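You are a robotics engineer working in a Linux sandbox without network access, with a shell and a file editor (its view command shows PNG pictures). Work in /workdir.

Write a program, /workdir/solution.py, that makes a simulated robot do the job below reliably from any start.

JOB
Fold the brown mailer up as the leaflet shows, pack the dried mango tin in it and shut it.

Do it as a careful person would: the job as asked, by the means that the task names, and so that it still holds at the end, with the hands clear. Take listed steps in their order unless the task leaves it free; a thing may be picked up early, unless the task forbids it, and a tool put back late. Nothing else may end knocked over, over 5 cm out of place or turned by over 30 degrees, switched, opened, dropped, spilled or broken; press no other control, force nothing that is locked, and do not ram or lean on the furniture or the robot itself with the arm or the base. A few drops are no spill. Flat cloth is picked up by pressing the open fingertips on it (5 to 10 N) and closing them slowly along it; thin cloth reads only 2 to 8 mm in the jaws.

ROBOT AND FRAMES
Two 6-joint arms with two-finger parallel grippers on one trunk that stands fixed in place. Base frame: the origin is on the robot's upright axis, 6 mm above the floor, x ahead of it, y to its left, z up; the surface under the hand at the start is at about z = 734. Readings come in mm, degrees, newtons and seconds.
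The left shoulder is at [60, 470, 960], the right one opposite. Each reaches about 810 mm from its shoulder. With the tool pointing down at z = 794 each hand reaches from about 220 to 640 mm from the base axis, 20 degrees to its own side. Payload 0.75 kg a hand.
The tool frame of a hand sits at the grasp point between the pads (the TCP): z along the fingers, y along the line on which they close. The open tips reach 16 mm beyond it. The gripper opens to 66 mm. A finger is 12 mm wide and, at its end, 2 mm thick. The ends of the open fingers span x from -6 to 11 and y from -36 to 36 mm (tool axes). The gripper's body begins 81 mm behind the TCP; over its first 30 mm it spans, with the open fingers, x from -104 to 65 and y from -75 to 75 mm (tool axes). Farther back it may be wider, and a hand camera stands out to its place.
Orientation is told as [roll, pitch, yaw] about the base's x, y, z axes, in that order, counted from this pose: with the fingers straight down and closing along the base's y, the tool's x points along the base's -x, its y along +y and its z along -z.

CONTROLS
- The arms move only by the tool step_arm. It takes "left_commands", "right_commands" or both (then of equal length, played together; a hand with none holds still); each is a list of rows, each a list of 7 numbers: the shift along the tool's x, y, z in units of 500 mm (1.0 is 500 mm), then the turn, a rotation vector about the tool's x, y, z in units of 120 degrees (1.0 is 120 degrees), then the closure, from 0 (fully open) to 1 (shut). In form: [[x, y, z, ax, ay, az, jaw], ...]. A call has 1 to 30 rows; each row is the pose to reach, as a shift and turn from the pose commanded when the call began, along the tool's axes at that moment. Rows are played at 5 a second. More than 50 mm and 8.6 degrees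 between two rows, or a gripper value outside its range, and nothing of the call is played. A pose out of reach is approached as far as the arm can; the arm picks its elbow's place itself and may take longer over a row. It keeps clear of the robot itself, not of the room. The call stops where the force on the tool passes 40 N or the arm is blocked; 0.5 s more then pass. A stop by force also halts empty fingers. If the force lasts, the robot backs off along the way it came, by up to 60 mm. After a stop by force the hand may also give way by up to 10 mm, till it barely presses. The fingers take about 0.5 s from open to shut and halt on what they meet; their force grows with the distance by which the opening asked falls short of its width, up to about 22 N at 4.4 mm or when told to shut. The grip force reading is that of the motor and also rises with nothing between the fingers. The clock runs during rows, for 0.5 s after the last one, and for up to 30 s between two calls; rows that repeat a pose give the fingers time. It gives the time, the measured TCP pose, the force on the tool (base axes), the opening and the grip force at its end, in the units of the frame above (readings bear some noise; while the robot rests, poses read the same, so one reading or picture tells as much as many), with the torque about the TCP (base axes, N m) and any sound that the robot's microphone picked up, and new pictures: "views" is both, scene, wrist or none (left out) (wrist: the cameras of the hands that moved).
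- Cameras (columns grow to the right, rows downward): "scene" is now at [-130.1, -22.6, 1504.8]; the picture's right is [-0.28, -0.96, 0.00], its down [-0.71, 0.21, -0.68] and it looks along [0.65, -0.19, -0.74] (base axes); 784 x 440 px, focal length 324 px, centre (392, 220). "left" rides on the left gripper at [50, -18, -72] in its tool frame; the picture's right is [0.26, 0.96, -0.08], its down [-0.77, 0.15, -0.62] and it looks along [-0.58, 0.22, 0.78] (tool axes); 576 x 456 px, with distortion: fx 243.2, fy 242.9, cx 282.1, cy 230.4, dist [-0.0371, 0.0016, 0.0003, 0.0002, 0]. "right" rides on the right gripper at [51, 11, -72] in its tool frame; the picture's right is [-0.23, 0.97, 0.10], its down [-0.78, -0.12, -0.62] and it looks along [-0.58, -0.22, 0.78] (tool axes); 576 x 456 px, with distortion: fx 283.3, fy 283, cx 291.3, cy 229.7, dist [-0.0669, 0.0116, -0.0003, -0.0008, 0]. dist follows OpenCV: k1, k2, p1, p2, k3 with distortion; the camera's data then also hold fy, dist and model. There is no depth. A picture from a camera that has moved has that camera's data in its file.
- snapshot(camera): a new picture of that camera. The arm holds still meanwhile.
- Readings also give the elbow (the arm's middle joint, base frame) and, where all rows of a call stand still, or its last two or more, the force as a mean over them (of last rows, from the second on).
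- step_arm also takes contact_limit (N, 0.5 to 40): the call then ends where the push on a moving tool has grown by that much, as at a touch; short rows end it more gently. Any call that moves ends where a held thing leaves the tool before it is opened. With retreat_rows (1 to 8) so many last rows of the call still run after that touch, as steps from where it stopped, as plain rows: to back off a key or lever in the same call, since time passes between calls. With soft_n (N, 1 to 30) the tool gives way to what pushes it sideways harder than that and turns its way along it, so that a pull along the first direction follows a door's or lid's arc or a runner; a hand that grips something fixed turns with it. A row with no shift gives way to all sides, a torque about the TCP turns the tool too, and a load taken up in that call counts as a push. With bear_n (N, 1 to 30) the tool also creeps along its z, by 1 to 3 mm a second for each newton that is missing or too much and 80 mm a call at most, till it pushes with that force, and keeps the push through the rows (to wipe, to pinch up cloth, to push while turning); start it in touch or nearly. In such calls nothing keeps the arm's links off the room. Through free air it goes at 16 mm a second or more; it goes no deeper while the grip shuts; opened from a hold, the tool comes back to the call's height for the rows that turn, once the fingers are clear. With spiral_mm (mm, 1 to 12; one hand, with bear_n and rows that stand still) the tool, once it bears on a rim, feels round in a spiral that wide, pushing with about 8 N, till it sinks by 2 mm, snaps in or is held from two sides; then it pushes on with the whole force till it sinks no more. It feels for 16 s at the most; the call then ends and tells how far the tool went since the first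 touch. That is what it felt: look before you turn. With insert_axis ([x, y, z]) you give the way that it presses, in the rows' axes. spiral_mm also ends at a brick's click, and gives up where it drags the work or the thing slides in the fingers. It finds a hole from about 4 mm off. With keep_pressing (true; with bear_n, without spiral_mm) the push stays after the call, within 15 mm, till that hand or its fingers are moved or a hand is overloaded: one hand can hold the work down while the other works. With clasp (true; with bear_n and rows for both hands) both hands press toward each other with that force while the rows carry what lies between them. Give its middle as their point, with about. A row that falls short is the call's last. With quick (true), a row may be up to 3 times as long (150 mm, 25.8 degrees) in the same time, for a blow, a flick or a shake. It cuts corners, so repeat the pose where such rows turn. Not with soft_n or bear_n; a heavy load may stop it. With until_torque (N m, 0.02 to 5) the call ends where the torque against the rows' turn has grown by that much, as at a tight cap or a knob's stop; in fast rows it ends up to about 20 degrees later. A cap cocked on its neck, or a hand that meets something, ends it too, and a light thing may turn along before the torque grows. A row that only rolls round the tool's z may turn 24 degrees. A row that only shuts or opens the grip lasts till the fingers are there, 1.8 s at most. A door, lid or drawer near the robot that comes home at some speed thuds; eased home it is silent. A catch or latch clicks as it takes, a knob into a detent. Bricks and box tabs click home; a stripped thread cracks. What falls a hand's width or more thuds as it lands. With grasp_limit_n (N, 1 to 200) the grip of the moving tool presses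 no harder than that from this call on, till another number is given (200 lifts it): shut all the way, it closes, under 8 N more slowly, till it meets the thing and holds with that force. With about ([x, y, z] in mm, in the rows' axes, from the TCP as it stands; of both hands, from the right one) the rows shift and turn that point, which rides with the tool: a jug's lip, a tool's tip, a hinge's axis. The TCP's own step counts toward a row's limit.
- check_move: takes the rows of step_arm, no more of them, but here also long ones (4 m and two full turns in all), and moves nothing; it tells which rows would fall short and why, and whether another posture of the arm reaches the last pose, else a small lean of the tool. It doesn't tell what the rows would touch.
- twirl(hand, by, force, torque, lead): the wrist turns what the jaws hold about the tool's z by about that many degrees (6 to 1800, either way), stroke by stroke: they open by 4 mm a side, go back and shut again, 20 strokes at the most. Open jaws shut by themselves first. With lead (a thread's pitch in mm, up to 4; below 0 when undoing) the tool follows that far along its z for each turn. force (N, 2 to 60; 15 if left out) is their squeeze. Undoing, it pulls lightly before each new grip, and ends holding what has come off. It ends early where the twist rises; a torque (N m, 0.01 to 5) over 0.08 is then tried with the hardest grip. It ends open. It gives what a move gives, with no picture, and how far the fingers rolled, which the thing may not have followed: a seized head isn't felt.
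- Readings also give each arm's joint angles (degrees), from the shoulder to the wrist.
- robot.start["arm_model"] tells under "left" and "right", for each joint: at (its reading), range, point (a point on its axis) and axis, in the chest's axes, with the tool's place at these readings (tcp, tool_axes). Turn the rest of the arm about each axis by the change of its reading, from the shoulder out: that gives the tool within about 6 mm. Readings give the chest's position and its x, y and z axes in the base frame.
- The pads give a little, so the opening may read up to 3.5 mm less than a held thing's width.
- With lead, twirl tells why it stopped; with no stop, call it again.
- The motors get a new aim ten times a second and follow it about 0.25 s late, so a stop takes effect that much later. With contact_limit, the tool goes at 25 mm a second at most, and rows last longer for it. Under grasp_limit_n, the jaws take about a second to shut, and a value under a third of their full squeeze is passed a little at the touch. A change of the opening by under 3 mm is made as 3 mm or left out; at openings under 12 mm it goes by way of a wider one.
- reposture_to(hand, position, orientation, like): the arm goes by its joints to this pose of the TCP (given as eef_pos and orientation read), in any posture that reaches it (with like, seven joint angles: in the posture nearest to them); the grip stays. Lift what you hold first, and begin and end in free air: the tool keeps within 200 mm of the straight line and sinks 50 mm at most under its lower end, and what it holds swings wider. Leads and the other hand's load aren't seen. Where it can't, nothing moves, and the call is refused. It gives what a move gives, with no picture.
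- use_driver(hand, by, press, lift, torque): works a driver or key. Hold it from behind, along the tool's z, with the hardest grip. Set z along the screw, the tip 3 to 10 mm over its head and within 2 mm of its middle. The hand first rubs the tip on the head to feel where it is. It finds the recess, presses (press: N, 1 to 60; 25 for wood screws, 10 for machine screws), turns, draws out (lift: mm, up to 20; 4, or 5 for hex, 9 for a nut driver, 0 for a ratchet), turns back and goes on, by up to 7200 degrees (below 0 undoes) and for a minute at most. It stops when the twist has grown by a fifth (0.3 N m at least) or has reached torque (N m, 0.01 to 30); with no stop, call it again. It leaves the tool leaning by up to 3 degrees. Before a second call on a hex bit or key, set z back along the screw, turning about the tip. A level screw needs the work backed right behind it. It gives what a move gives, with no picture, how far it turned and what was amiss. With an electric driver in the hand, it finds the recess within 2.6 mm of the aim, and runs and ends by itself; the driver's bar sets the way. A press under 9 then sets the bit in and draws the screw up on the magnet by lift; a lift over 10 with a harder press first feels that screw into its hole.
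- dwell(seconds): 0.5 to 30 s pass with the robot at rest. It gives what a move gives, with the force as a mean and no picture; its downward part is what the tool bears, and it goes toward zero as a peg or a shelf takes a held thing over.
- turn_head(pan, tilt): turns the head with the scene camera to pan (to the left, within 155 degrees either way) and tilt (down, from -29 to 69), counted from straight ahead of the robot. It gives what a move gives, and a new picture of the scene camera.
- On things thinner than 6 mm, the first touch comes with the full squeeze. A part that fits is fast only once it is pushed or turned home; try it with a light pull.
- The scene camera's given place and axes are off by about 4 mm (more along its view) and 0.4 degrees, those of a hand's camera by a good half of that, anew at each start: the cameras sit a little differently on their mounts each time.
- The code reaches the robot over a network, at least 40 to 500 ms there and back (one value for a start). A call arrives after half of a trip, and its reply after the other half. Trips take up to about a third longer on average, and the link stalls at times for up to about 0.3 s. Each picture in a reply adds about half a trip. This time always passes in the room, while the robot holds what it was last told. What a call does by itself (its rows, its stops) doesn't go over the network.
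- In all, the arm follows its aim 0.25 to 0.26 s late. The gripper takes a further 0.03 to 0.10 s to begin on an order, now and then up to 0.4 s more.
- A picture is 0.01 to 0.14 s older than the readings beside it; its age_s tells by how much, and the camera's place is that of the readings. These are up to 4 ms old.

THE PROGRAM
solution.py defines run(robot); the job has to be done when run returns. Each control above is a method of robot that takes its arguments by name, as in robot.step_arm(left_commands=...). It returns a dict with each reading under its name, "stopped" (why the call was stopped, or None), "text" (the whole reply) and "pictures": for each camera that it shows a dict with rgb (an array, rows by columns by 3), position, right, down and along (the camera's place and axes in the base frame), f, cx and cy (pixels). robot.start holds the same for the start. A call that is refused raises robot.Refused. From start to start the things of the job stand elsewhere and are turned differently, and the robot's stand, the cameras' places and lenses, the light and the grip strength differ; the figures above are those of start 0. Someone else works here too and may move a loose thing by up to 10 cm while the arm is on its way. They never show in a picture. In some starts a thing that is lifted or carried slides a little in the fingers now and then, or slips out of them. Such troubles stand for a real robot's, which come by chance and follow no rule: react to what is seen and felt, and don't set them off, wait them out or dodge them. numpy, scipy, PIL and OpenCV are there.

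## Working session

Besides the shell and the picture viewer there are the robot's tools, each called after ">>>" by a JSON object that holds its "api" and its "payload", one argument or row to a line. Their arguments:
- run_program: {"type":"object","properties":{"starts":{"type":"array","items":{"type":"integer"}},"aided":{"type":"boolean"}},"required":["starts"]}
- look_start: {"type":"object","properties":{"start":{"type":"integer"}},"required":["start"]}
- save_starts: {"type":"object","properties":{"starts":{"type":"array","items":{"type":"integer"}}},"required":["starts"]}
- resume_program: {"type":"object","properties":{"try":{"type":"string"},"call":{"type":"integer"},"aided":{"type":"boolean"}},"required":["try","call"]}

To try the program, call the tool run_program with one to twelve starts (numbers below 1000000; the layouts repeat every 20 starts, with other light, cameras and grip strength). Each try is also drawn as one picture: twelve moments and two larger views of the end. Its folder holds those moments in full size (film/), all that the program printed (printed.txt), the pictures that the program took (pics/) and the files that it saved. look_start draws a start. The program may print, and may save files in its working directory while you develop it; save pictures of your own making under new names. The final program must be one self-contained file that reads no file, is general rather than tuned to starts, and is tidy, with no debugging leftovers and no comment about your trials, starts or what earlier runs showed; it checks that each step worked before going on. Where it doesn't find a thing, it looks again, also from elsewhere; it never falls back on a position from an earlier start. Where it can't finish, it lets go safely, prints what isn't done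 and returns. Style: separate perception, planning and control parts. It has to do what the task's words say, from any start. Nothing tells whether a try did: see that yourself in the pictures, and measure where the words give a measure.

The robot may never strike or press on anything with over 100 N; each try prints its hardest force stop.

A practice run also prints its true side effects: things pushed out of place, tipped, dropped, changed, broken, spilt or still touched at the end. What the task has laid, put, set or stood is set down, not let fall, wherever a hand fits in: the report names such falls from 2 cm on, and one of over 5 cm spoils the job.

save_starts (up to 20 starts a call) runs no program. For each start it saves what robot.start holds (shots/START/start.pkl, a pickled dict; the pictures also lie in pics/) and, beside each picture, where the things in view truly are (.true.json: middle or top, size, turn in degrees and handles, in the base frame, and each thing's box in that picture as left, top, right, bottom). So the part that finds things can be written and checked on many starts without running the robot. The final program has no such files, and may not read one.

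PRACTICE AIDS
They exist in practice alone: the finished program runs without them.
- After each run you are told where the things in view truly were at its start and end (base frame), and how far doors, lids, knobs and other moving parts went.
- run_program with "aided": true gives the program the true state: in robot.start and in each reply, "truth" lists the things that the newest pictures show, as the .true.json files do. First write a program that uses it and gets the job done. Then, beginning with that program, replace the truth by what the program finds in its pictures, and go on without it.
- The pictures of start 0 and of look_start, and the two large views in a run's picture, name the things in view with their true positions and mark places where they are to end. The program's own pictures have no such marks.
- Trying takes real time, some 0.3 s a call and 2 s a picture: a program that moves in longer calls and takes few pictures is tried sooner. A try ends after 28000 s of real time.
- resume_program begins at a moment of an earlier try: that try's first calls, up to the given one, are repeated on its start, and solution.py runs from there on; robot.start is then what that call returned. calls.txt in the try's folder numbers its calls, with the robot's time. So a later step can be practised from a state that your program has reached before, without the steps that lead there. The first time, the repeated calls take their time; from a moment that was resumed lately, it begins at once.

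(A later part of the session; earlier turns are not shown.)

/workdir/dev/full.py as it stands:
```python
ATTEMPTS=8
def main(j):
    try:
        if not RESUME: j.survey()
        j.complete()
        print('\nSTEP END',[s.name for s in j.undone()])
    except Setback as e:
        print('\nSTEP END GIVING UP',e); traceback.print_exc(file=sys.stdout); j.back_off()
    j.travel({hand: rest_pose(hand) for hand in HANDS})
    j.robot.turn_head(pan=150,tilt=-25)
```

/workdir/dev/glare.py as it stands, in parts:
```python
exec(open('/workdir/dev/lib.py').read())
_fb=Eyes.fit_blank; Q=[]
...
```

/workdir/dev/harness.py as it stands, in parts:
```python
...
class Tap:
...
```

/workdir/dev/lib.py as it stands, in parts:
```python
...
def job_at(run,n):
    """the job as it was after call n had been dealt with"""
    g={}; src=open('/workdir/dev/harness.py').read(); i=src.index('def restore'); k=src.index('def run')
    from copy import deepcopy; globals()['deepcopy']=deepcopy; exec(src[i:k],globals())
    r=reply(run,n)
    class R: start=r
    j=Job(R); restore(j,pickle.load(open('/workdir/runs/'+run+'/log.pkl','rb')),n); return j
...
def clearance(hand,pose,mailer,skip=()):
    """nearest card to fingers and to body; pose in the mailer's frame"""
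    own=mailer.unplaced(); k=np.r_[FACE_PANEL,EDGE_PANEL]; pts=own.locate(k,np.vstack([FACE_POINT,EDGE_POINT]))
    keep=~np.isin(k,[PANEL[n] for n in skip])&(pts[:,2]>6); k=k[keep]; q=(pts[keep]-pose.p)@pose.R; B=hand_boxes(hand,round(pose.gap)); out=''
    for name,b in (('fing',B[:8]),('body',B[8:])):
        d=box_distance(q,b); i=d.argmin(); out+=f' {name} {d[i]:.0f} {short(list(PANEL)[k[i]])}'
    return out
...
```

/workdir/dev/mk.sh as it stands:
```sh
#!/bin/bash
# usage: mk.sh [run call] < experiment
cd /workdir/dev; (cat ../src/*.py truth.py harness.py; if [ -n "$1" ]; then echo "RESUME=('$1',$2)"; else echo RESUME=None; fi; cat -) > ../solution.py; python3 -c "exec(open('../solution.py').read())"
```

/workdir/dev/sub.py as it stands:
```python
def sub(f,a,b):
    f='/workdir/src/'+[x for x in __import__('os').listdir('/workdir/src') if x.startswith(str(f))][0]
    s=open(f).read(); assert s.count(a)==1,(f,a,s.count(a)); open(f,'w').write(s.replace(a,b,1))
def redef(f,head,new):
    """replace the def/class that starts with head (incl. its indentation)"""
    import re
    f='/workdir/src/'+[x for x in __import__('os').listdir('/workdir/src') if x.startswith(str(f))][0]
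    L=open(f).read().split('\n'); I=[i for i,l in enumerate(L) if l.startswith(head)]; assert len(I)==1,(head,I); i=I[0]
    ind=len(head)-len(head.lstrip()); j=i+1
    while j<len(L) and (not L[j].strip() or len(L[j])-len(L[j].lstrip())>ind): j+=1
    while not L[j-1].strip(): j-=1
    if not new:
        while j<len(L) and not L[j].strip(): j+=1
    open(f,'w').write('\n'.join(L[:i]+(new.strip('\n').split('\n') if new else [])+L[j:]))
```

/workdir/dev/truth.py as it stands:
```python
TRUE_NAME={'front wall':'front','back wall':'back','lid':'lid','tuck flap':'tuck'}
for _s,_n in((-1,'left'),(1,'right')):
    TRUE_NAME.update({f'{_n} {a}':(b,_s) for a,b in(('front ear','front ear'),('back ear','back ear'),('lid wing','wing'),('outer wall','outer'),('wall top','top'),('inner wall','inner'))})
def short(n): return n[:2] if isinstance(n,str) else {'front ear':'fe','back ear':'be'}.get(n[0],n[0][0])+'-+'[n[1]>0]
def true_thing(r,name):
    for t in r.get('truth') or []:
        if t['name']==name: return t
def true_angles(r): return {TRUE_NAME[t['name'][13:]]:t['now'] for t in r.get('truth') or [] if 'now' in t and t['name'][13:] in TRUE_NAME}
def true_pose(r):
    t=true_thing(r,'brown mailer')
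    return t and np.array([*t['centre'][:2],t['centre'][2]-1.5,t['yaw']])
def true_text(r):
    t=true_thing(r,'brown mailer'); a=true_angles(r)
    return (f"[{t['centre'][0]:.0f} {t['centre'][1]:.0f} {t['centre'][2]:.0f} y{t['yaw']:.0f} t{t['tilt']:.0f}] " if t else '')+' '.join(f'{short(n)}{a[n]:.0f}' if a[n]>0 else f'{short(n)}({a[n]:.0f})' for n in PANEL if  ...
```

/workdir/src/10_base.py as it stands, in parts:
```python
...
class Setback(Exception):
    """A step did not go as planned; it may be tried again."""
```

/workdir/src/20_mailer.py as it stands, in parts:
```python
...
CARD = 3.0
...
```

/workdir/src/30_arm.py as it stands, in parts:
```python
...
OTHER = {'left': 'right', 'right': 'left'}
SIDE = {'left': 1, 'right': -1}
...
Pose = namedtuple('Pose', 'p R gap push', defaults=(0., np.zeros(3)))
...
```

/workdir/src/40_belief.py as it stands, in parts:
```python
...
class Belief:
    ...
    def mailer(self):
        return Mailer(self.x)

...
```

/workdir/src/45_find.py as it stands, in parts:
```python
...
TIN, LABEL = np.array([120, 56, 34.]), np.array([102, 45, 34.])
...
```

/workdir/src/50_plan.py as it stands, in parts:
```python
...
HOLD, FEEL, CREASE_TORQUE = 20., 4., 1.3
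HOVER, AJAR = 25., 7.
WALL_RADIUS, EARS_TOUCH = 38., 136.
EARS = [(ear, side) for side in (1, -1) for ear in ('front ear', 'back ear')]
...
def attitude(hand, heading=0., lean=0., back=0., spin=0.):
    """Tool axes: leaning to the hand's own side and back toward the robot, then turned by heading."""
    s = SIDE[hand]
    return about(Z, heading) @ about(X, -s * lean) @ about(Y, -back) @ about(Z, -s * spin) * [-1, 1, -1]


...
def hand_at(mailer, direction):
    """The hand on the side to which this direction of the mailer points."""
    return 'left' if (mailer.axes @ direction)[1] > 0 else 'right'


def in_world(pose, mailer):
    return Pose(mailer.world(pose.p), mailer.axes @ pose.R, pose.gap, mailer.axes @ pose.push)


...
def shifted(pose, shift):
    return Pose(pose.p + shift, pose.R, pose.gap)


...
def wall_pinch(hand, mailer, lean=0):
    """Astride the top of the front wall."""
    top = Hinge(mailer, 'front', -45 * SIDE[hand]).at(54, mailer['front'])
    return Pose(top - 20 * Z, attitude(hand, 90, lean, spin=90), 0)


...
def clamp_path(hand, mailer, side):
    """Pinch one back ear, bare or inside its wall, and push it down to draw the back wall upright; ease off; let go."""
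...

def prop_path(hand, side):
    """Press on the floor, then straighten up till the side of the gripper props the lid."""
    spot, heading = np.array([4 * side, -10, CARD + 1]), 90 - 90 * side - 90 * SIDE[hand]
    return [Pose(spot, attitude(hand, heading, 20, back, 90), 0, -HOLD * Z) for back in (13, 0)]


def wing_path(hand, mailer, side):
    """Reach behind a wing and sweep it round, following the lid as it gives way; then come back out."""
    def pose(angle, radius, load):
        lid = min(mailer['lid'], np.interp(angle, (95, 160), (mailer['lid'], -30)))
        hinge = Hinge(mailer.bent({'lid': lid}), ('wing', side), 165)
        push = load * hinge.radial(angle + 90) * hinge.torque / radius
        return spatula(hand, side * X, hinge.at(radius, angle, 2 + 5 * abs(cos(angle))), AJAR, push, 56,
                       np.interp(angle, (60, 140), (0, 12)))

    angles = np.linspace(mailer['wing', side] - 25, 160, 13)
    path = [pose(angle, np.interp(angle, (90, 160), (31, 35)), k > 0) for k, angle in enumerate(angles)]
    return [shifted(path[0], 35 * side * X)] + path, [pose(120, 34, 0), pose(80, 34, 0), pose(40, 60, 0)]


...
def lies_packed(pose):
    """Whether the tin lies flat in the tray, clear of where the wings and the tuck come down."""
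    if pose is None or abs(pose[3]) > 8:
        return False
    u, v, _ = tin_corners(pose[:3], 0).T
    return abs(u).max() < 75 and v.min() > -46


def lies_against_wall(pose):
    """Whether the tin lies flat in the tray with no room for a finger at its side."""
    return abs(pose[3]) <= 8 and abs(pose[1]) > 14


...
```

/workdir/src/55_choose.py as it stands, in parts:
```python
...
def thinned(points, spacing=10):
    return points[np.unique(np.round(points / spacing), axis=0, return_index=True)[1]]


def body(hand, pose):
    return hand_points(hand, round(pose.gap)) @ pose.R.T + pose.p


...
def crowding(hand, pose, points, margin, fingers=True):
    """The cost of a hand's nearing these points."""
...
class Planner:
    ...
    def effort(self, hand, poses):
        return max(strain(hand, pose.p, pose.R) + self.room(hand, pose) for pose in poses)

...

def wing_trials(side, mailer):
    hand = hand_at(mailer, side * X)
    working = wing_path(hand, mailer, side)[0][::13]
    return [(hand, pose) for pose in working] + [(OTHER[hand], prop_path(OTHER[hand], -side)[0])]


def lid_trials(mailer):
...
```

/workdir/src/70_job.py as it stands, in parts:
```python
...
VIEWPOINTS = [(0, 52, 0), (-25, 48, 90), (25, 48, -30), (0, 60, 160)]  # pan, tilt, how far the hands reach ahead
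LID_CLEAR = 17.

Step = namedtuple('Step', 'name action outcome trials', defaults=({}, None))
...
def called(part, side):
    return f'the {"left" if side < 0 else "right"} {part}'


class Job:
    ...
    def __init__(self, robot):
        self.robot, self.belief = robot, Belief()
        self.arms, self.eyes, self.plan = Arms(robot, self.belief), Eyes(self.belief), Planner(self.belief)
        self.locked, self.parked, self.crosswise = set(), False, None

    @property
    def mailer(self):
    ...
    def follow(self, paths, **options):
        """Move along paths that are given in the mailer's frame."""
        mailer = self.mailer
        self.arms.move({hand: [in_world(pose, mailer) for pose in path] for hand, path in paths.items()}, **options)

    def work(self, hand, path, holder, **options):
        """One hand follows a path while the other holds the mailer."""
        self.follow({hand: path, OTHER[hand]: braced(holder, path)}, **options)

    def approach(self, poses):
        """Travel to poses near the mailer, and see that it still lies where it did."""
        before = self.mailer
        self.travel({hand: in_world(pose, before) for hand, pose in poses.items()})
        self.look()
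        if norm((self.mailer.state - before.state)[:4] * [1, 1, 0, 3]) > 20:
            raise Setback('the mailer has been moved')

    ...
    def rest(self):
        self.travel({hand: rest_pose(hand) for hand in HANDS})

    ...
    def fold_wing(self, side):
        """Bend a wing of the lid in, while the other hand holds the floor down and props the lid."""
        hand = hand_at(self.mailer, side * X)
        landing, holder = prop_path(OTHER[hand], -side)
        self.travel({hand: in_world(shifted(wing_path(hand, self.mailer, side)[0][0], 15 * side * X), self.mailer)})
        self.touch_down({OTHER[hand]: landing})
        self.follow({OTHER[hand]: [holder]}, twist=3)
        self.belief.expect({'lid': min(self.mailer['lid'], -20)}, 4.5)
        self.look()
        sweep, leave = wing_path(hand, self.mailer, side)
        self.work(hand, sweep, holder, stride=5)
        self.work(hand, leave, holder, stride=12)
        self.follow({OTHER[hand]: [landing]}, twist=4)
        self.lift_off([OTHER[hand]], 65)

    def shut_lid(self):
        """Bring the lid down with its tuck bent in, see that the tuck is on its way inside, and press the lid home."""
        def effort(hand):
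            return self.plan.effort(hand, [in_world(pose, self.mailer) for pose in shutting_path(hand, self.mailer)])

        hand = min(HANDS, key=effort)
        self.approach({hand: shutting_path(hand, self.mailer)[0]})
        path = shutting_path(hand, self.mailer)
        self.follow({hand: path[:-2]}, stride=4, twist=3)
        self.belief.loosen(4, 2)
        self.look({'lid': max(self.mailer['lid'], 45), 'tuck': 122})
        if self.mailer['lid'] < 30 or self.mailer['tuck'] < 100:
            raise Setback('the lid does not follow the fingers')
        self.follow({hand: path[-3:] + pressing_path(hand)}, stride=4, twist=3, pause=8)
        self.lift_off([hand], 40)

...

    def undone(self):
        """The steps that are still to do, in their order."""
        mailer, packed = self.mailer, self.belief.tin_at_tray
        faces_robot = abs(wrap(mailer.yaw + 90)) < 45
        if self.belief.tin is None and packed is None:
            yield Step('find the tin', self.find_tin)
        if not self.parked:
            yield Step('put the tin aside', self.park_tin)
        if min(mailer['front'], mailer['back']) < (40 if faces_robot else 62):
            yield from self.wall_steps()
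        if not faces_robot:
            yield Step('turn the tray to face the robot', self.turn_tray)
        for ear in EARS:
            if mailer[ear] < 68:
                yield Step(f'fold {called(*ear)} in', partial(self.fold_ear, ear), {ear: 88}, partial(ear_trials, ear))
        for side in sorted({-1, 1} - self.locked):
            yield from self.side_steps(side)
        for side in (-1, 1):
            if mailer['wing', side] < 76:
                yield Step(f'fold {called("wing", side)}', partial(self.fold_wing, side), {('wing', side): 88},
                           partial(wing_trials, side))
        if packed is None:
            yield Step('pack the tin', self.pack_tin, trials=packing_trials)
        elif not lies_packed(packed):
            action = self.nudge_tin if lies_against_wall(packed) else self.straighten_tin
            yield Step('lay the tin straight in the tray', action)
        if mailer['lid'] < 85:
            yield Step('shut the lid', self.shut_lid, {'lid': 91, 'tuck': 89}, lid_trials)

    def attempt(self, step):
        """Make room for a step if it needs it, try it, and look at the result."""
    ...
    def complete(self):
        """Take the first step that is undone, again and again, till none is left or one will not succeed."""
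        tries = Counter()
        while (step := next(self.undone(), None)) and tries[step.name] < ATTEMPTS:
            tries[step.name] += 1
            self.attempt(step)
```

```bash
cd /workdir && cat > /tmp/e.py <<'E'
exec(open('/workdir/dev/sub.py').read())
redef('50','def prop_path','''def prop_path(hand, mailer, side, tin=None):
    """Press on the floor, or on the tin if that lies on it; then straighten up till the gripper props the lid."""
    spot = np.r_[4 * side, -10, CARD + 1] if tin is None else np.r_[4 * side, tin[1] - 12, CARD + 1 + TIN[2]]
    heading, clear = 90 - 90 * side - 90 * SIDE[hand], np.interp(mailer['lid'], (-10, 10), (13, 28))
    return [Pose(spot, attitude(hand, heading, 20, back, 90), 0, -HOLD * Z) for back in (clear, 0)]
''')
sub('50','def wing_path(hand, mailer, side):','def wing_path(hand, mailer, side):')
sub('50',"""    angles = np.linspace(mailer['wing', side] - 25, 160, 13)
""","""    angles = np.linspace(mailer['wing', side] - 25, 160 if mailer['wing', side] < 60 else 172, 13)
""")
sub('50','''sweep it round, following the lid as it gives way; then come back out."""''','''sweep it round, following the lid as it gives way; then come back out.
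    A wing that has sprung back too far is swept farther."""''')
sub('55',"prop_path(OTHER[hand], -side)","prop_path(OTHER[hand], mailer, -side)")
sub('70',"prop_path(OTHER[hand], -side)","prop_path(OTHER[hand], self.mailer, -side, self.belief.tin_at_tray)")
sub('70',"""        self.locked, self.parked, self.crosswise = set(), False, None
""","""        self.locked, self.parked, self.crosswise = set(), False, None
        self.wing_goals = dict.fromkeys((-1, 1), 90)
""")
sub('70',"""        self.work(hand, leave, holder, stride=12)
        self.follow({OTHER[hand]: [landing]}, twist=4)
""","""        self.wing_goals[side] = min(self.wing_goals[side] - 3, WING_SQUARE)
        self.work(hand, leave, holder, stride=12)
        self.follow({OTHER[hand]: [landing]}, twist=4)
""")
sub('70','''while the other hand holds the floor down and props the lid."""''','''while the other hand holds the floor down and props the lid.
        With each fold, a little less is asked of it."""''')
sub('70',"LID_CLEAR = 17.\n","LID_CLEAR, WING_SQUARE = 17., 83.\n")
sub('70',"""            raise Setback('the lid does not follow the fingers')
""","""            self.wing_goals = {side: goal + 7 for side, goal in self.wing_goals.items()}
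            raise Setback('the lid does not follow the fingers; a wing may be catching')
""")
sub('70',"""        for side in (-1, 1):
            if mailer['wing', side] < 76:
""","""        if packed is not None and not lies_packed(packed):
            action = self.nudge_tin if lies_against_wall(packed) else self.straighten_tin
            yield Step('lay the tin straight in the tray', action)
        for side, goal in self.wing_goals.items():
            if mailer['wing', side] < (goal if packed is None else goal - 6) and mailer['lid'] < 60:
""")
sub('70',"""        elif not lies_packed(packed):
            action = self.nudge_tin if lies_against_wall(packed) else self.straighten_tin
            yield Step('lay the tin straight in the tray', action)
""","")
E
python3 /tmp/e.py; dev/mk.sh 129_start1014 194 <<'E'
# under-fold the left wing on purpose, and let the loop miss it till the lid fails
ATTEMPTS=4
def main(j):
    global wing_path
    real=wing_path
    def weak(hand,mailer,side):
        a,b=real(hand,mailer,side); return a[:-1],b
    wing_path=weak
    j.attempt(next(j.undone())._replace(trials=None))
    wing_path=real
    j.wing_goals[-1]=60
    while (s:=next(j.undone())).name!='shut the lid': j.attempt(s)
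    j.wing_goals[-1]=83
    j.attempt(s)
    Tap.verbose=2
    j.complete()
    print('STEP END',[s.name for s in j.undone()]); j.rest()
E
```

```text
(no output)
```

>>> {"api": "resume_program", "payload": {
  "try": "129_start1014",
  "call": 194,
  "aided": true
}}

```text
start 1014: the program ran to its end; ended at 1160 s after 146 calls; force stops 0; side effects: none; picture: runs/130_start1014/film.png
truly, at the start (base frame, mm): brown mailer middle [317.0, 125.0, 732.0], turned -65.0 degrees; dried mango tin middle [522.0, -57.0, 747.0], turned 14.0 degrees; brown mailer inside top [320.0, 127.0, 733.0], turned -65.0 degrees; brown mailer left lid wing middle [426.0, 284.0, 732.0], turned to 0.0 degrees (shut 90.0, open 0.0); brown mailer right inner wall middle [390.0, -36.0, 732.0], turned to 0.0 degrees (shut 90.0, open 0.0); brown mailer right wall top middle [378.0, -9.0, 732.0], turned to 0.0 degrees (shut 90.0, open 0.0); brown mailer right front ear middle [289.0, -11.0, 732.0], turned to -0.0 degrees (shut 90.0, open 0.0); brown mailer left back ear middle [344.0, 261.0, 732.0], turned to 0.0 degrees (shut 90.0, open 0.0); brown mailer right outer wall middle [365.0, 18.0, 732.0], turned to -0.0 degrees (shut 90.0, open 0.0); brown mailer tuck flap middle [537.0, 226.0, 732.0], turned to -0.0 degrees (shut 90.0, open 0.0); brown mailer lid middle [466.0, 193.0, 732.0], turned to -0.0 degrees (shut 90.0, open 0.0); brown mailer right back ear middle [437.0, 57.0, 732.0], turned to 0.0 degrees (shut 90.0, open 0.0); brown mailer back wall middle [392.0, 160.0, 732.0], turned to -0.0 degrees (shut 90.0, open 0.0); brown mailer left wall top middle [255.0, 259.0, 732.0], turned to 0.0 degrees (shut 90.0, open 0.0); brown mailer left inner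 wall middle [243.0, 286.0, 732.0], turned to 0.0 degrees (shut 90.0, open 0.0); brown mailer left outer wall middle [268.0, 232.0, 732.0], turned to -0.0 degrees (shut 90.0, open 0.0)
truly, at the end (base frame, mm): brown mailer middle [401.0, -14.0, 732.0], turned -93.0 degrees; dried mango tin middle [388.0, -24.0, 750.0], turned 88.0 degrees; brown mailer inside top [405.0, -14.0, 733.0], turned -93.0 degrees; brown mailer right lid wing middle [454.0, -98.0, 844.0], turned to 84.8 degrees (shut 90.0, open 0.0); brown mailer right wall top middle [397.0, -101.0, 785.0], turned to 92.7 degrees (shut 90.0, open 0.0); brown mailer right outer wall middle [396.0, -105.0, 759.0], turned to 89.5 degrees (shut 90.0, open 0.0); brown mailer right inner wall middle [397.0, -98.0, 759.0], turned to 86.6 degrees (shut 90.0, open 0.0); brown mailer left wall top middle [406.0, 74.0, 785.0], turned to 94.2 degrees (shut 90.0, open 0.0); brown mailer right back ear middle [429.0, -103.0, 758.0], turned to 89.5 degrees (shut 90.0, open 0.0); brown mailer left lid wing middle [463.0, 67.0, 844.0], turned to 75.1 degrees (shut 90.0, open 0.0); brown mailer left outer wall middle [406.0, 77.0, 759.0], turned to 89.5 degrees (shut 90.0, open 0.0); brown mailer left inner wall middle [406.0, 70.0, 758.0], turned to 85.0 degrees (shut 90.0, open 0.0); brown mailer tuck flap middle [470.0, -18.0, 891.0], turned to 102.6 degrees (shut 90.0, open 0.0); brown mailer front wall middle [345.0, -11.0, 758.0], turned to 90.0 degrees (shut 90.0, open 0.0); brown mailer lid middle [476.0, -18.0, 837.0], turned to -17.2 degrees (shut 90.0, open 0.0)
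truly, parts that move: brown mailer left lid wing turns from 90 (shut) to 0 (open) degrees: 0 at the start, -1 to 145.6 on the way, 75.1 at the end; brown mailer right inner wall turns from 90 (shut) to 0 (open) degrees: 0 at the start, 0 to 109.2 on the way, 86.6 at the end; brown mailer right wall top turns from 90 (shut) to 0 (open) degrees: 0 at the start, 0 to 94 on the way, 92.7 at the end; brown mailer right front ear turns from 90 (shut) to 0 (open) degrees: -0 at the start, -30.8 to 170.4 on the way, 89.5 at the end; brown mailer left back ear turns from 90 (shut) to 0 (open) degrees: 0 at the start, -24.4 to 168.3 on the way, 89.5 at the end; brown mailer right outer wall turns from 90 (shut) to 0 (open) degrees: -0 at the start, -0 to 90.5 on the way, 89.5 at the end; brown mailer tuck flap turns from 90 (shut) to 0 (open) degrees: -0 at the start, -0 to 170.2 on the way, 102.6 at the end; brown mailer lid turns from 90 (shut) to 0 (open) degrees: -0 at the start, -38.6 to 28.5 on the way, -17.2 at the end
```

```bash
cd /workdir && sed -E 's/ (o|t|i|fe|be)[-+][0-9]+//g; s/fr90 //' runs/130_start1014/printed.txt | cut -c1-170 | head -90
```

```text
STEP #194 644s fold the left wing
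#197 654s look q0.90 [420 -10 730 y-84] ba90 li(-14) tu52 | [420 -10 732 y-84 t0] fr90 ba90 li(-14) tu52
#201 661s look q0.87 [420 -10 730 y-84] ba90 li(-16) tu52 | [420 -9 732 y-84 t0] fr90 ba90 li(-16) tu52
#208 682s look q0.87 [420 -9 730 y-84] ba90 li(-16) tu52 w-77 | [420 -9 732 y-84 t0] fr90 li(-15) tu52 w-75
  => [420 -9 732 y-84 t0] li(-15) tu52 w-75 
STEP #208 682s fold the right wing
#211 694s look q0.84 [420 -9 730 y-84] ba90 li(-16) tu52 w-77 | [420 -9 732 y-84 t0] fr90 ba89 li(-15) tu52 w-75
#215 701s look q0.87 [420 -10 730 y-84] ba90 li(-18) tu52 w-77 | [421 -11 732 y-84 t0] fr90 ba89 li(-17) tu52 w-75
#222 723s look q0.86 [422 -13 730 y-84] ba90 li(-16) tu52 w-77 w+87 | [422 -12 732 y-84 t0] fr90 li(-15) tu52 w-75 w+85
  => [422 -12 732 y-84 t0] li(-15) tu52 w-75 w+85 
STEP #222 723s pack the tin
STEP #222 723s make room to pack the tin
#224 730s look q0.85 [422 -13 730 y-84] ba90 li(-16) tu52 w-76 w+87 | [422 -12 732 y-84 t0] fr90 ba89 li(-15) tu52 w-75 w+85
#229 742s look q0.86 [395 -1 730 y-89] ba90 li(-15) tu52 w-77 w+85 | [395 -1 732 y-89 t0] tu52 w-75 w+85
  => [395 -1 732 y-89 t0] tu52 w-75 w+85 
#237 764s look q0.93 [395 -1 730 y-89] ba90 li(-15) tu52 w-76 w+85 | [395 -1 732 y-89 t0] fr90 ba89 li(-15) tu52 w-75 w+85
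#242 780s look q0.83 [400 2 730 y-91] ba90 li(-16) tu52 w-76 w+86 | [399 3 732 y-90 t0] tu52 w-75 w+85
  => [399 3 732 y-90 t0] tu52 w-75 w+85 
STEP #242 780s find the tin
#245 785s look q0.86 [400 2 730 y-91] ba90 li(-16) tu52 w-76 w+86 | [399 3 732 y-90 t0] tu52 w-75 w+85
  => [399 3 732 y-90 t0] tu52 w-75 w+85 
STEP #245 785s shut the lid
#247 791s look q0.87 [400 2 730 y-91] ba90 li(-16) tu52 w-76 w+86 | [399 3 732 y-90 t0] fr90 ba89 li(-15) tu52 w-75 w+85
#250 803s look q0.83 [399 1 730 y-91] ba90 li30 tu132 w-76 w+86 | [399 3 732 y-90 t0] fr90 ba92 li27 tu132 w-73 w+85
Trying to shut the lid: the lid does not follow the fingers; a wing may be catching.
#253 820s look q0.88 [387 0 730 y-87] ba90 li11 tu75 w-74 w+86 | [387 1 732 y-87 t0] fr90 li11 tu76 w-69 w+85
  => [387 1 732 y-87 t0] li11 tu76 w-69 w+85 
STEP #253 820s fold the left wing
#254 839s l(-152,26,104)e(2,0,-1)w6 F(1,1,2) | [387 1 732 y-87 t0] ba91 li11 tu76 w-69 w+85
#255 844s r(4,-19,63)e(0,-3,0)w0 F(5,-4,3) | [387 1 732 y-87 t0] ba91 li10 tu85 w-69 w+85
#256 845s look q0.66 [388 1 730 y-87] ba90 li11 tu75 w-74 w+86 | [387 1 732 y-87 t0] fr90 ba91 li10 tu86 w-69 w+85
#257 848s r(2,-16,40)e(-2,0,6)w0 F(6,-5,9) | [387 2 732 y-87 t0] ba91 li12 tu116 w-69 w+85
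#258 850s r(3,-16,39)e(-1,0,1)w0 F(-4,2,15) | [387 2 732 y-87 t0] ba90 li12 tu117 w-69 w+85
#259 853s r(5,-18,38)e(1,-2,0)w0 F(2,-2,17) | [387 2 732 y-87 t0] ba88 li(-8) tu164 w-69 w+85
#260 854s look q0.84 [387 1 730 y-87] ba90 li(-17) tu75 w-73 w+86 | [387 2 732 y-87 t0] fr90 ba88 li(-12) tu158 w-69 w+85
#261 862s l(-72,63,112)e(-11,11,-6)w6 F(-11,-6,3) r(8,-15,38)e(4,1,0)w0 F(2,4,18) | [392 -1 732 y-90 t0] ba87 li(-15) tu157 w-106 w+85
#262 864s l(-67,93,100)e(-21,20,-9)w6 F(-11,-7,4) r(11,-11,38)e(7,5,0)w0 F(2,4,20) | [397 -5 732 y-94 t0] ba86 li(-17) tu156 w-105 w+85
#263 867s l(-128,41,118)e(1,2,0)w6 F(3,5,-4) r(11,-11,38)e(7,5,0)w0 F(6,-2,18) | [397 -5 732 y-94 t0] ba86 li(-14) tu153 w-75 w+85
#264 870s r(11,-11,38)e(7,5,0)w0 F(1,0,20) | [397 -5 732 y-94 t0] ba89 li(-2) tu92 w-75 w+85
#265 873s r(5,-16,100)e(1,0,-3)w0 F(-1,0,-5) | [397 -5 732 y-94 t0] ba89 li(-2) tu92 w-75 w+85
#266 877s l(-198,17,173)e(-1,1,0)w66 F(3,5,-2) r(199,-6,175)e(1,-1,3)w66 F(-3,6,-1) | [397 -5 732 y-94 t0] ba89 li(-2) tu92 w-75 w+85
#267 878s look q0.85 [398 -6 730 y-94] ba90 li(-4) tu77 w-77 w+86 | [397 -5 732 y-94 t0] li(-2) tu92 w-75 w+85
  => [397 -5 732 y-94 t0] li(-2) tu92 w-75 w+85 WRONG tu77
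STEP #267 878s shut the lid
#268 884s l(-14,87,197)e(1,-2,-5)w54 F(-7,-10,-1) | [397 -5 732 y-94 t0] ba89 li(-2) tu92 w-75 w+85
#269 885s look q0.88 [397 -7 730 y-94] ba90 li(-4) tu76 w-77 w+86 | [397 -5 732 y-94 t0] ba89 li(-2) tu92 w-75 w+85
#270 893s l(-16,20,138)e(-1,1,-4)w35 F(6,5,-1) | [397 -5 732 y-94 t0] ba92 li23 tu126 w-75 w+85
#271 896s l(-19,16,129)e(-3,17,11)w35 F(4,6,13) | [396 -5 732 y-94 t0] ba92 li27 tu133 w-74 w+85
#272 897s look q0.89 [396 -6 730 y-94] ba90 li28 tu131 w-77 w+86 | [396 -5 732 y-94 t0] fr90 ba92 li27 tu133 w-73 w+85
Trying to shut the lid: the lid does not follow the fingers; a wing may be catching.
#273 909s l(-32,6,192)e(0,1,-1)w66 F(7,5,-2) | [385 -4 732 y-90 t0] ba91 li10 tu92 w-69 w+85
#274 912s l(-200,-7,174)e(0,1,1)w66 F(2,6,-2) r(198,19,172)e(2,0,-1)w66 F(3,-6,0) | [385 -4 732 y-90 t0] ba91 li10 tu92 w-69 w+85
#275 914s look q0.87 [385 -5 730 y-90] ba90 li11 tu89 w-74 w+86 | [385 -4 732 y-90 t0] fr90 li10 tu92 w-69 w+85
  => [385 -4 732 y-90 t0] li10 tu92 w-69 w+85 
STEP #275 914s fold the left wing
#276 932s l(-152,26,103)e(2,1,-2)w6 F(0,1,2) | [385 -4 732 y-90 t0] ba91 li10 tu92 w-69 w+85
#277 938s r(6,-16,62)e(2,0,-1)w0 F(5,-4,2) | [385 -4 732 y-90 t0] ba91 li10 tu92 w-69 w+85
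#278 939s look q0.81 [385 -5 730 y-90] ba90 li11 tu89 w-74 w+86 | [385 -4 732 y-90 t0] fr90 ba91 li10 tu92 w-69 w+85
#279 941s r(3,-17,39)e(-1,-1,5)w0 F(3,-3,10) | [385 -4 732 y-90 t0] ba91 li14 tu118 w-69 w+85
#280 943s r(2,-17,38)e(-2,-1,0)w0 F(-5,1,14) | [385 -4 732 y-90 t0] ba91 li13 tu117 w-69 w+85
#281 946s r(5,-19,38)e(1,-3,0)w0 F(1,-2,18) | [385 -4 732 y-90 t0] ba88 li(-6) tu167 w-69 w+85
#282 948s look q0.88 [385 -5 730 y-90] ba90 li(-10) tu89 w-73 w+86 | [385 -4 732 y-90 t0] fr90 ba88 li(-6) tu167 w-69 w+85
#283 955s l(-69,55,112)e(-7,7,-5)w6 F(-10,-7,3) r(6,-17,38)e(2,-1,0)w0 F(1,3,19) | [387 -5 732 y-92 t0] ba86 li(-19) tu167 w-114 w+85
#284 958s l(-65,91,100)e(-20,18,-9)w6 F(-9,-7,3) r(9,-11,38)e(5,5,0)w0 F(0,3,19) | [394 -10 732 y-97 t0] ba86 li(-22) tu167 w-113 w+85
#285 961s l(-128,33,115)e(1,1,-1)w6 F(3,5,-3) r(9,-11,38)e(5,5,0)w0 F(3,0,18) | [394 -10 732 y-97 t0] ba87 li(-11) tu160 w-75 w+85
#286 963s r(9,-11,39)e(5,5,1)w0 F(2,1,17) | [394 -10 732 y-97 t0] ba89 li(-3) tu101 w-75 w+85
#287 966s r(6,-14,103)e(2,2,0)w0 F(-1,1,-5) | [394 -10 732 y-97 t0] ba89 li(-3) tu101 w-75 w+85
#288 970s l(-200,6,174)e(0,0,2)w66 F(3,6,-1) r(198,7,177)e(1,1,5)w66 F(-3,5,-2) | [394 -10 732 y-97 t0] ba89 li(-3) tu101 w-75 w+85
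#289 972s look q0.85 [395 -12 730 y-97] ba90 li(-6) tu98 w-76 w+87 | [394 -10 732 y-97 t0] li(-3) tu101 w-75 w+85
  => [394 -10 732 y-97 t0] li(-3) tu101 w-75 w+85 
STEP #289 972s fold the left wing
#290 978s l(-152,40,107)e(1,-2,-4)w7 F(-2,-6,2) | [394 -10 732 y-97 t0] ba89 li(-3) tu101 w-75 w+85
#291 982s r(7,-17,62)e(3,-1,-1)w0 F(5,-4,2) | [394 -10 732 y-97 t0] ba89 li(-4) tu106 w-75 w+85
#292 983s look q0.85 [394 -12 730 y-97] ba90 li(-6) tu98 w-76 w+87 | [394 -10 732 y-97 t0] fr90 ba89 li(-4) tu106 w-75 w+85
#293 986s r(5,-14,39)e(1,2,5)w0 F(0,0,8) | [394 -10 732 y-97 t0] ba89 tu137 w-75 w+85
#294 988s r(5,-14,39)e(1,2,1)w0 F(-2,1,16) | [394 -10 732 y-97 t0] ba89 tu137 w-75 w+85
#295 990s r(6,-16,38)e(2,0,0)w0 F(2,-2,18) | [394 -10 732 y-97 t0] ba89 li(-10) tu166 w-75 w+85
#296 991s look q0.85 [394 -12 730 y-97] ba90 li(-13) tu98 w-75 w+87 | [394 -10 732 y-97 t0] fr90 ba89 li(-10) tu166 w-75 w+85
#297 999s l(-72,78,108)e(-20,15,-6)w7 F(-10,-8,4) r(9,-12,39)e(5,4,1)w0 F(3,3,20) | [399 -14 732 y-100 t0] ba86 li(-20) tu162 w-109 w+85
#298 1000s l(-70,91,101)e(-25,17,-8)w7 F(-10,-9,4) r(10,-11,39)e(6,5,1)w0 F(6,0,21) | [400 -16 732 y-102 t0] ba86 li(-21) tu162 w-109 w+85
#299 1004s l(-128,35,114)e(1,0,-2)w7 F(2,8,-4) r(10,-11,38)e(6,5,0)w0 F(3,0,17) | [400 -16 732 y-102 t0] ba87 li(-13) tu158 w-75 w+85
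#300 1006s r(10,-10,38)e(6,6,0)w0 F(-1,2,22) | [400 -16 732 y-102 t0] ba88 li(-7) tu107 w-75 w+85
#301 1008s r(3,-18,102)e(-1,-2,-1)w0 F(-2,1,-5) | [401 -16 732 y-102 t0] ba89 li(-3) tu85 w-75 w+85
#302 1012s l(-200,-16,175)e(1,2,2)w66 F(3,6,-1) r(193,29,176)e(1,0,4)w66 F(-2,5,-2) | [401 -16 732 y-102 t0] ba89 li(-3) tu85 w-75 w+85
#303 1013s look q0.86 [401 -18 730 y-102] ba90 li(-6) tu88 w-77 w+88 | [401 -16 732 y-102 t0] fr90 ba89 li(-3) tu85 w-75 w+85
  => [401 -16 732 y-102 t0] ba89 li(-3) tu85 w-75 w+85 
STEP #303 1013s fold the right wing
#304 1020s r(147,37,112)e(-1,0,-1)w6 F(0,1,2) | [401 -16 732 y-102 t0] ba89 li(-3) tu85 w-75 w+85
#305 1024s l(-5,-16,60)e(-1,0,-3)w0 F(-6,-5,3) | [401 -17 732 y-102 t0] ba89 li(-3) tu108 w-75 w+85
#306 1026s look q0.81 [401 -18 730 y-102] ba90 li(-6) tu88 w-77 w+88 | [401 -17 732 y-102 t0] fr90 ba89 li(-3) tu109 w-75 w+85
```

```bash
cd /workdir && grep -n "def hand_boxes" -A16 src/30_arm.py; grep -n "DECK" src/30_arm.py; cat > /tmp/a.py <<'E'
exec(open('/workdir/dev/lib.py').read())
j=job_at('130_start1014',253); m=j.mailer
for side in (-1,1):
  hand=hand_at(m,side*X); other=OTHER[hand]; sweep=wing_path(hand,m,side)[0]
  ob=thinned(np.vstack([body(hand,in_world(p,m)) for p in sweep]))
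  def rep(name,p):
    o=p._replace(gap=36)
    print(side,name,'eff',round(j.plan.effort(other,[in_world(p,m),in_world(shifted(p,45*Z),m)]),1),clearance(other,o,m,[('outer',-side),('top',-side),('inner',-side),('front ear',-side),('back ear',-side),'front']),clearance(other,shifted(o,45*Z),m),'crowd',round(crowding(other,in_world(p,m),ob,30)))
  for lean in (10,25,40): rep(f'front{lean}',wall_pinch(other,m,lean))
  for spin in (0,180):
    for v in (-14,-35): rep(f'side{spin},{v}',Pose(np.array([-87*side,v,30.]),attitude(other,90,0,20,spin),0))
E
python3 /tmp/a.py
```

```text
59:def hand_boxes(hand, gap):
60-    """Boxes round a hand, as low and high corners from its fingertips: fingers first, camera last."""
61-    slices = [(-8, 8, 9, -16, 0), (-15, 12, 16, -32, -16), (-22, 18, 22, -50, -32), (-30, 26, 25, -96, -50)]
62-    boxes = [[(x0, min(s * gap / 2, s * (gap / 2 + thick)), z0), (x1, max(s * gap / 2, s * (gap / 2 + thick)), z1)]
63-             for x0, x1, thick, z0, z1 in slices for s in (-1, 1)]
64-    eye = -15 * SIDE[hand]
65-    boxes += [[(-26, -76, -128), (24, 76, -94)], [(-44, -22, -165), (22, 22, -96)],
66-              [(-32, -32, -250), (30, 32, -160)], [(-108, -23, -158), (-44, 23, -102)],
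67-              [(24, eye - 20, -118), (66, eye + 20, -82)]]
68-    return np.array(boxes, float)
69-
70-
71-@lru_cache(maxsize=512)
72-def hand_points(hand, gap):
73-    """Points on the outside of a hand, from its fingertips: 32 on the fingers, then the body."""
74-    rings = [(-5, 5, 2, 0), (-13, 10, 11, -22), (-21, 17, 22, -47), (-30, 26, 25, -73)]
75-    fingers = [(x, s * (gap / 2 + y), z)
14:DECK_EDGE = 181.
15:DECK = np.array([[[-300, -600, 772], [DECK_EDGE, 600, 836]]])
-1 front10 eff 0.0  fing 10 w+ body -6 w+  fing 0 tu body 7 tu crowd 0
-1 front25 eff 0.0  fing 11 w+ body -13 w+  fing 0 tu body 7 tu crowd 0
-1 front40 eff 0.0  fing 10 w+ body 3 w+  fing 9 tu body 13 tu crowd 0
-1 side0,-14 eff 0.0  fing 16 w+ body -11 tu  fing 1 tu body 12 tu crowd 0
-1 side0,-35 eff 0.0  fing 32 w+ body -10 tu  fing 21 fr body 23 tu crowd 0
-1 side180,-14 eff 0.0  fing 19 w+ body -1 w+  fing 5 tu body 10 tu crowd 0
-1 side180,-35 eff 0.0  fing 35 w+ body -0 w+  fing 21 fr body 15 tu crowd 0
1 front10 eff 0.0  fing 13 w- body -3 w-  fing 0 tu body 7 tu crowd 0
1 front25 eff 0.0  fing 13 w- body -16 w-  fing 0 tu body 7 tu crowd 0
1 front40 eff 0.0  fing 13 w- body -4 w-  fing 9 tu body 13 tu crowd 0
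1 side0,-14 eff 0.0  fing 17 w- body -11 tu  fing 1 tu body 12 tu crowd 0
1 side0,-35 eff 0.0  fing 33 w- body -10 tu  fing 21 fr body 23 tu crowd 0
1 side180,-14 eff 0.0  fing 20 w- body -9 w-  fing 5 tu body 10 tu crowd 0
1 side180,-35 eff 0.0  fing 37 w- body 0 w-  fing 21 fr body 15 tu crowd 0
```

```bash
cd /workdir && cat > /tmp/e.py <<'E'
exec(open('/workdir/dev/sub.py').read())
redef('50','def prop_path','''def prop_path(hand, side):
    """Press on the floor, then straighten up till the side of the gripper props the lid."""
    spot, heading = np.array([4 * side, -10, CARD + 1]), 90 - 90 * side - 90 * SIDE[hand]
    return [Pose(spot, attitude(hand, heading, 20, back, 90), 0, -HOLD * Z) for back in (13, 0)]


def corner_path(hand, mailer, side):
    """Pinch a side wall near its front end, clear of the lid."""
    return [shifted(pose, 12 * Z - 56 * Y) for pose in clamp_path(hand, mailer, side)[:3]]
''')
sub('50',"160 if mailer['wing', side] < 60 else 172","160 if mailer['wing', side] < WING_CREASED else 170")
sub('50',"WALL_RADIUS, EARS_TOUCH = 38., 136.","WALL_RADIUS, EARS_TOUCH, WING_CREASED = 38., 136., 55.")
redef('55','def wing_trials','''def wing_trials(side, mailer):
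    hand = hand_at(mailer, side * X)
    other, working = OTHER[hand], wing_path(hand, mailer, side)[0][::13]
    holding = prop_path(other, -side) if mailer['wing', side] < WING_CREASED else corner_path(other, mailer, -side)[1:]
    return [(hand, pose) for pose in working] + [(other, holding[0])]
''')
sub('70',"prop_path(OTHER[hand], self.mailer, -side, self.belief.tin_at_tray)","prop_path(OTHER[hand], -side)")
sub('70',"""        self.wing_goals[side] = min(self.wing_goals[side] - 3, WING_SQUARE)
""","")
sub('70','''while the other hand holds the floor down and props the lid.
        With each fold, a little less is asked of it."""''','''while the other hand holds the floor down and props the lid."""''')
sub('70',"dict.fromkeys((-1, 1), 90)","dict.fromkeys((-1, 1), WING_SQUARE)")
sub('70',"    def shut_lid(self):",'''    def square_wing(self, side):
        """Bend a wing again that has sprung back too far; each time, a little less is asked of it."""
        hand = hand_at(self.mailer, side * X)
        pinch = corner_path(OTHER[hand], self.mailer, -side)
        self.approach({hand: shifted(wing_path(hand, self.mailer, side)[0][0], 15 * side * X), OTHER[hand]: pinch[0]})
        self.follow({OTHER[hand]: pinch}, stride=8, pause=2)
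        for path, stride in zip(wing_path(hand, self.mailer, side), (5, 12)):
            self.work(hand, path, pinch[-1]._replace(push=-12 * Z), stride=stride)
        self.wing_goals[side] = min(self.wing_goals[side], WING_SQUARE) - 3
        self.follow({OTHER[hand]: pinch[::-1]}, stride=10)

    def shut_lid(self):''')
sub('70',"""        for side, goal in self.wing_goals.items():
            if mailer['wing', side] < (goal if packed is None else goal - 6) and mailer['lid'] < 60:
                yield Step(f'fold {called("wing", side)}', partial(self.fold_wing, side), {('wing', side): 88},
                           partial(wing_trials, side))
""","""        for side in (-1, 1):
            yield from self.wing_steps(side)
""")
sub('70',"    def undone(self):",'''    def wing_steps(self, side):
        name, wing, trials = called('wing', side), ('wing', side), partial(wing_trials, side)
        goal = self.wing_goals[side] - (0 if self.belief.tin_at_tray is None else 5)
        if self.mailer[wing] < WING_CREASED:
            yield Step(f'fold {name}', partial(self.fold_wing, side), {wing: 88}, trials)
        elif self.mailer[wing] < goal and self.mailer['lid'] < 40:
            yield Step(f'bend {name} square', partial(self.square_wing, side), {wing: 88}, trials)

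    def undone(self):''')
E
python3 /tmp/e.py; dev/mk.sh 130_start1014 253 <<'E'
ATTEMPTS=2
def main(j):
    Tap.verbose=2
    j.complete()
    print('STEP END',[s.name for s in j.undone()]); j.rest(); j.robot.turn_head(pan=150,tilt=-25)
E
```

```text
(no output)
```

>>> {"api": "resume_program", "payload": {
  "try": "130_start1014",
  "call": 253,
  "aided": true
}}

```text
start 1014: the program ran to its end; ended at 960 s after 30 calls; force stops 0; side effects: none; picture: runs/131_start1014/film.png
truly, at the start (base frame, mm): brown mailer middle [317.0, 125.0, 732.0], turned -65.0 degrees; dried mango tin middle [522.0, -57.0, 747.0], turned 14.0 degrees; brown mailer inside top [320.0, 127.0, 733.0], turned -65.0 degrees; brown mailer left lid wing middle [426.0, 284.0, 732.0], turned to 0.0 degrees (shut 90.0, open 0.0); brown mailer right inner wall middle [390.0, -36.0, 732.0], turned to 0.0 degrees (shut 90.0, open 0.0); brown mailer right wall top middle [378.0, -9.0, 732.0], turned to 0.0 degrees (shut 90.0, open 0.0); brown mailer right front ear middle [289.0, -11.0, 732.0], turned to -0.0 degrees (shut 90.0, open 0.0); brown mailer left back ear middle [344.0, 261.0, 732.0], turned to 0.0 degrees (shut 90.0, open 0.0); brown mailer right outer wall middle [365.0, 18.0, 732.0], turned to -0.0 degrees (shut 90.0, open 0.0); brown mailer tuck flap middle [537.0, 226.0, 732.0], turned to -0.0 degrees (shut 90.0, open 0.0); brown mailer lid middle [466.0, 193.0, 732.0], turned to -0.0 degrees (shut 90.0, open 0.0); brown mailer right back ear middle [437.0, 57.0, 732.0], turned to 0.0 degrees (shut 90.0, open 0.0); brown mailer back wall middle [392.0, 160.0, 732.0], turned to -0.0 degrees (shut 90.0, open 0.0); brown mailer left wall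 top middle [255.0, 259.0, 732.0], turned to 0.0 degrees (shut 90.0, open 0.0); brown mailer left inner wall middle [243.0, 286.0, 732.0], turned to 0.0 degrees (shut 90.0, open 0.0); brown mailer left outer wall middle [268.0, 232.0, 732.0], turned to -0.0 degrees (shut 90.0, open 0.0)
truly, at the end (base frame, mm): brown mailer left wall top middle [387.0, 88.0, 785.0], turned to 94.0 degrees (shut 90.0, open 0.0); brown mailer right wall top middle [394.0, -87.0, 785.0], turned to 91.4 degrees (shut 90.0, open 0.0); brown mailer left outer wall middle [387.0, 92.0, 759.0], turned to 89.5 degrees (shut 90.0, open 0.0); brown mailer right outer wall middle [394.0, -90.0, 759.0], turned to 89.5 degrees (shut 90.0, open 0.0); brown mailer left inner wall middle [387.0, 84.0, 759.0], turned to 85.2 degrees (shut 90.0, open 0.0); brown mailer right inner wall middle [394.0, -83.0, 759.0], turned to 87.8 degrees (shut 90.0, open 0.0); brown mailer left lid wing middle [388.0, 79.0, 763.0], turned to 93.7 degrees (shut 90.0, open 0.0); brown mailer right lid wing middle [393.0, -79.0, 763.0], turned to 88.8 degrees (shut 90.0, open 0.0); brown mailer front wall middle [334.0, -2.0, 758.0], turned to 89.1 degrees (shut 90.0, open 0.0); brown mailer lid middle [391.0, 1.0, 783.0], turned to 91.0 degrees (shut 90.0, open 0.0)
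truly, parts that move: brown mailer left lid wing turns from 90 (shut) to 0 (open) degrees: 0 at the start, -1 to 172 on the way, 93.7 at the end; brown mailer right inner wall turns from 90 (shut) to 0 (open) degrees: 0 at the start, 0 to 87.9 on the way, 87.8 at the end; brown mailer right wall top turns from 90 (shut) to 0 (open) degrees: 0 at the start, 0 to 92.8 on the way, 91.4 at the end; brown mailer right front ear turns from 90 (shut) to 0 (open) degrees: -0 at the start, -0 to 89.5 on the way, 89.5 at the end; brown mailer left back ear turns from 90 (shut) to 0 (open) degrees: 0 at the start, 0 to 89.5 on the way, 89.5 at the end; brown mailer right outer wall turns from 90 (shut) to 0 (open) degrees: -0 at the start, -0 to 89.7 on the way, 89.5 at the end; brown mailer tuck flap turns from 90 (shut) to 0 (open) degrees: -0 at the start, -0 to 131.6 on the way, 88.5 at the end; brown mailer lid turns from 90 (shut) to 0 (open) degrees: -0 at the start, -25.3 to 91 on the way, 91 at the end
```

```bash
cd /workdir && sed -E 's/ (o|t|i|fe|be)[-+][0-9]+//g; s/fr90 //' runs/131_start1014/printed.txt | cut -c1-170 | head -40
```

```text
STEP #253 820s bend the left wing square
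#254 827s l(-152,26,102)e(1,1,-3)w6 F(2,1,2) r(70,-32,85)e(2,0,-1)w37 F(5,-2,1) | [387 1 732 y-87 t0] li11 tu76 w-69 w+85
#255 828s look q0.85 [387 0 730 y-87] ba90 li11 tu76 w-73 w+85 | [387 1 732 y-87 t0] fr90 li11 tu76 w-69 w+85
#256 832s r(84,-31,36)e(1,1,1)w8 F(0,0,7) | [386 0 732 y-87 t0] ba91 w-69 w+85
#257 840s l(-59,43,112)e(0,-1,-3)w6 F(-6,-6,3) r(85,-31,36)e(1,1,0)w8 F(-1,2,14) | [388 -1 732 y-88 t0] li(-3) tu76 w-145 w+85
#258 842s l(-48,73,104)e(-2,1,-6)w6 F(-4,-8,3) r(84,-31,36)e(1,1,0)w8 F(3,2,17) | [388 -1 732 y-88 t0] ba86 li(-20) tu76 w-172
#259 846s l(-127,14,103)e(2,2,1)w6 F(3,5,-5) r(85,-31,35)e(2,1,0)w8 F(0,0,11) | [388 -1 732 y-88 t0] ba89 w-94 w+85
#260 849s r(71,-31,87)e(1,1,1)w36 F(0,1,-5) | [388 -1 732 y-88 t0] li(-2) w-94 w+85
#261 856s l(-198,16,172)e(0,0,0)w66 F(1,0,-4) r(199,-6,174)e(1,-1,2)w66 F(-3,6,-3) | [388 -1 732 y-88 t0] li(-2) tu76 w-94 w+85
#262 857s look q0.64 [388 -2 730 y-88] ba90 li9 tu75 w-46 w+87 | [388 -1 732 y-88 t0] li(-2) tu76 w-94 w+85
  => [388 -1 732 y-88 t0] li(-2) tu76 w-94 w+85 WRONG w-46 li9
STEP #262 857s fold the left wing
#263 891s l(-160,44,105)e(1,1,-4)w7 F(-1,-5,3) | [388 -1 732 y-88 t0] ba89 li(-2) tu76 w-94 w+85
#264 896s r(0,-9,38)e(-4,1,9)w0 F(7,-6,12) | [388 -1 732 y-88 t0] ba89 li(-2) w-94
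#265 897s r(-1,-8,39)e(-5,2,10)w0 F(5,-5,21) | [388 -1 732 y-88 t0] ba89 li(-2) w-94
#266 899s r(-1,-7,39)e(-5,3,10)w0 F(1,-2,23) | [388 -1 732 y-88 t0] ba89 li(-2) w-94
Trying to fold the left wing: an arm does not arrive.
#267 901s l(-216,45,124)e(2,1,0)w66 F(2,6,-4) | [388 -1 732 y-88 t0] ba89 li(-2) w+85
#268 904s r(27,-23,69)e(11,-3,-29)w0 F(-6,5,-4) | [388 -1 732 y-88 t0] ba89 li(-4) tu55 w-94 w+85
#269 908s l(-199,13,172)e(0,0,0)w66 F(-1,-1,-4) r(205,-3,157)e(6,-2,-15)w66 F(-3,5,-3) | [388 -1 732 y-88 t0] li(-2) tu60 w-94 w+85
#270 909s r(198,-2,171)e(0,-1,-1)w66 F(-2,5,-2) | [388 -1 732 y-88 t0] li(-2) tu60 w-94 w+85
#271 911s look q0.79 [389 -2 730 y-88] ba90 li(-4) tu77 w-93 w+86 | [388 -1 732 y-88 t0] tu60 w-94 w+85
  => [388 -1 732 y-88 t0] tu60 w-94 w+85 WRONG tu77
STEP #271 911s shut the lid
#272 916s l(-15,86,197)e(0,-2,-5)w54 F(-7,-6,-1) | [388 -1 732 y-88 t0] ba89 li(-2) tu60 w-94 w+85
#273 918s look q0.78 [389 -2 730 y-88] ba90 li(-4) tu76 w-94 w+86 | [388 -1 732 y-88 t0] ba89 li(-2) tu60 w-94 w+85
#274 925s l(-15,20,141)e(0,1,-1)w34 F(4,3,3) | [388 -1 732 y-88 t0] ba91 li22 tu123 w-94 w+85
#275 928s l(-14,-3,114)e(1,-1,-4)w32 F(0,-2,7) | [388 -1 732 y-88 t0] ba92 li44 tu125 w-94 w+87
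#276 929s look q0.92 [389 -2 730 y-88] ba90 li46 tu125 w-94 w+86 | [388 -1 732 y-88 t0] fr90 ba91 li44 tu125 w-94 w+87
#277 940s l(-18,-19,54)e(-3,4,-2)w55 F(-5,-1,20) | [391 1 732 y-88 t0] fr89 ba91 li91 tu88 w-94 w+89
#278 942s l(-18,-19,54)e(-3,4,-2)w55 F(-4,-1,20) | [391 1 732 y-88 t0] fr89 ba91 li91 tu88 w-94 w+89
#279 944s l(-16,-22,89)e(-1,1,-6)w55 F(0,0,-4) | [391 1 732 y-88 t0] fr89 ba91 li91 tu88 w-94 w+89
#280 947s l(-196,14,174)e(2,2,1)w64 F(4,6,-2) r(199,-1,172)e(1,0,0)w66 F(-1,3,0) | [391 1 732 y-88 t0] fr89 ba91 li91 tu88 w-94 w+89
#281 948s look q0.92 [391 -0 730 y-88] ba90 li93 tu83 w-94 w+86 | fr89 ba91 li91 tu88 w-94 w+89
  => fr89 ba91 li91 tu88 w-94 w+89 
STEP END []
#282 956s l(-385,-77,251)e(-1,0,4)w64 F(3,3,1) r(378,-105,249)e(0,-1,2)w66 F(-2,5,1) | fr89 li91 tu88 w-94 w+89
                                                                                                                                                                          
```

```bash
cd /workdir && cat > /tmp/e.py <<'E'
exec(open('/workdir/dev/sub.py').read())
redef('70',"    def wing_steps",'''    def wing_steps(self, side):
        name, wing, trials = called('wing', side), ('wing', side), partial(wing_trials, side)
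        lid, empty = self.mailer['lid'], self.belief.tin_at_tray is None
        if self.mailer[wing] < WING_CREASED and empty:
            yield Step(f'fold {name}', partial(self.fold_wing, side), {wing: 88}, trials)
        elif self.mailer[wing] < self.wing_goals[side] - (0 if empty else 5) and lid < 40:
            outcome = {'lid': min(lid, lid / 2 - 8), wing: 92}
            yield Step(f'bend {name} square', partial(self.square_wing, side), outcome, trials)
''')
E
python3 /tmp/e.py; dev/mk.sh 130_start1014 253 < dev/full.py
```

```text
(no output)
```

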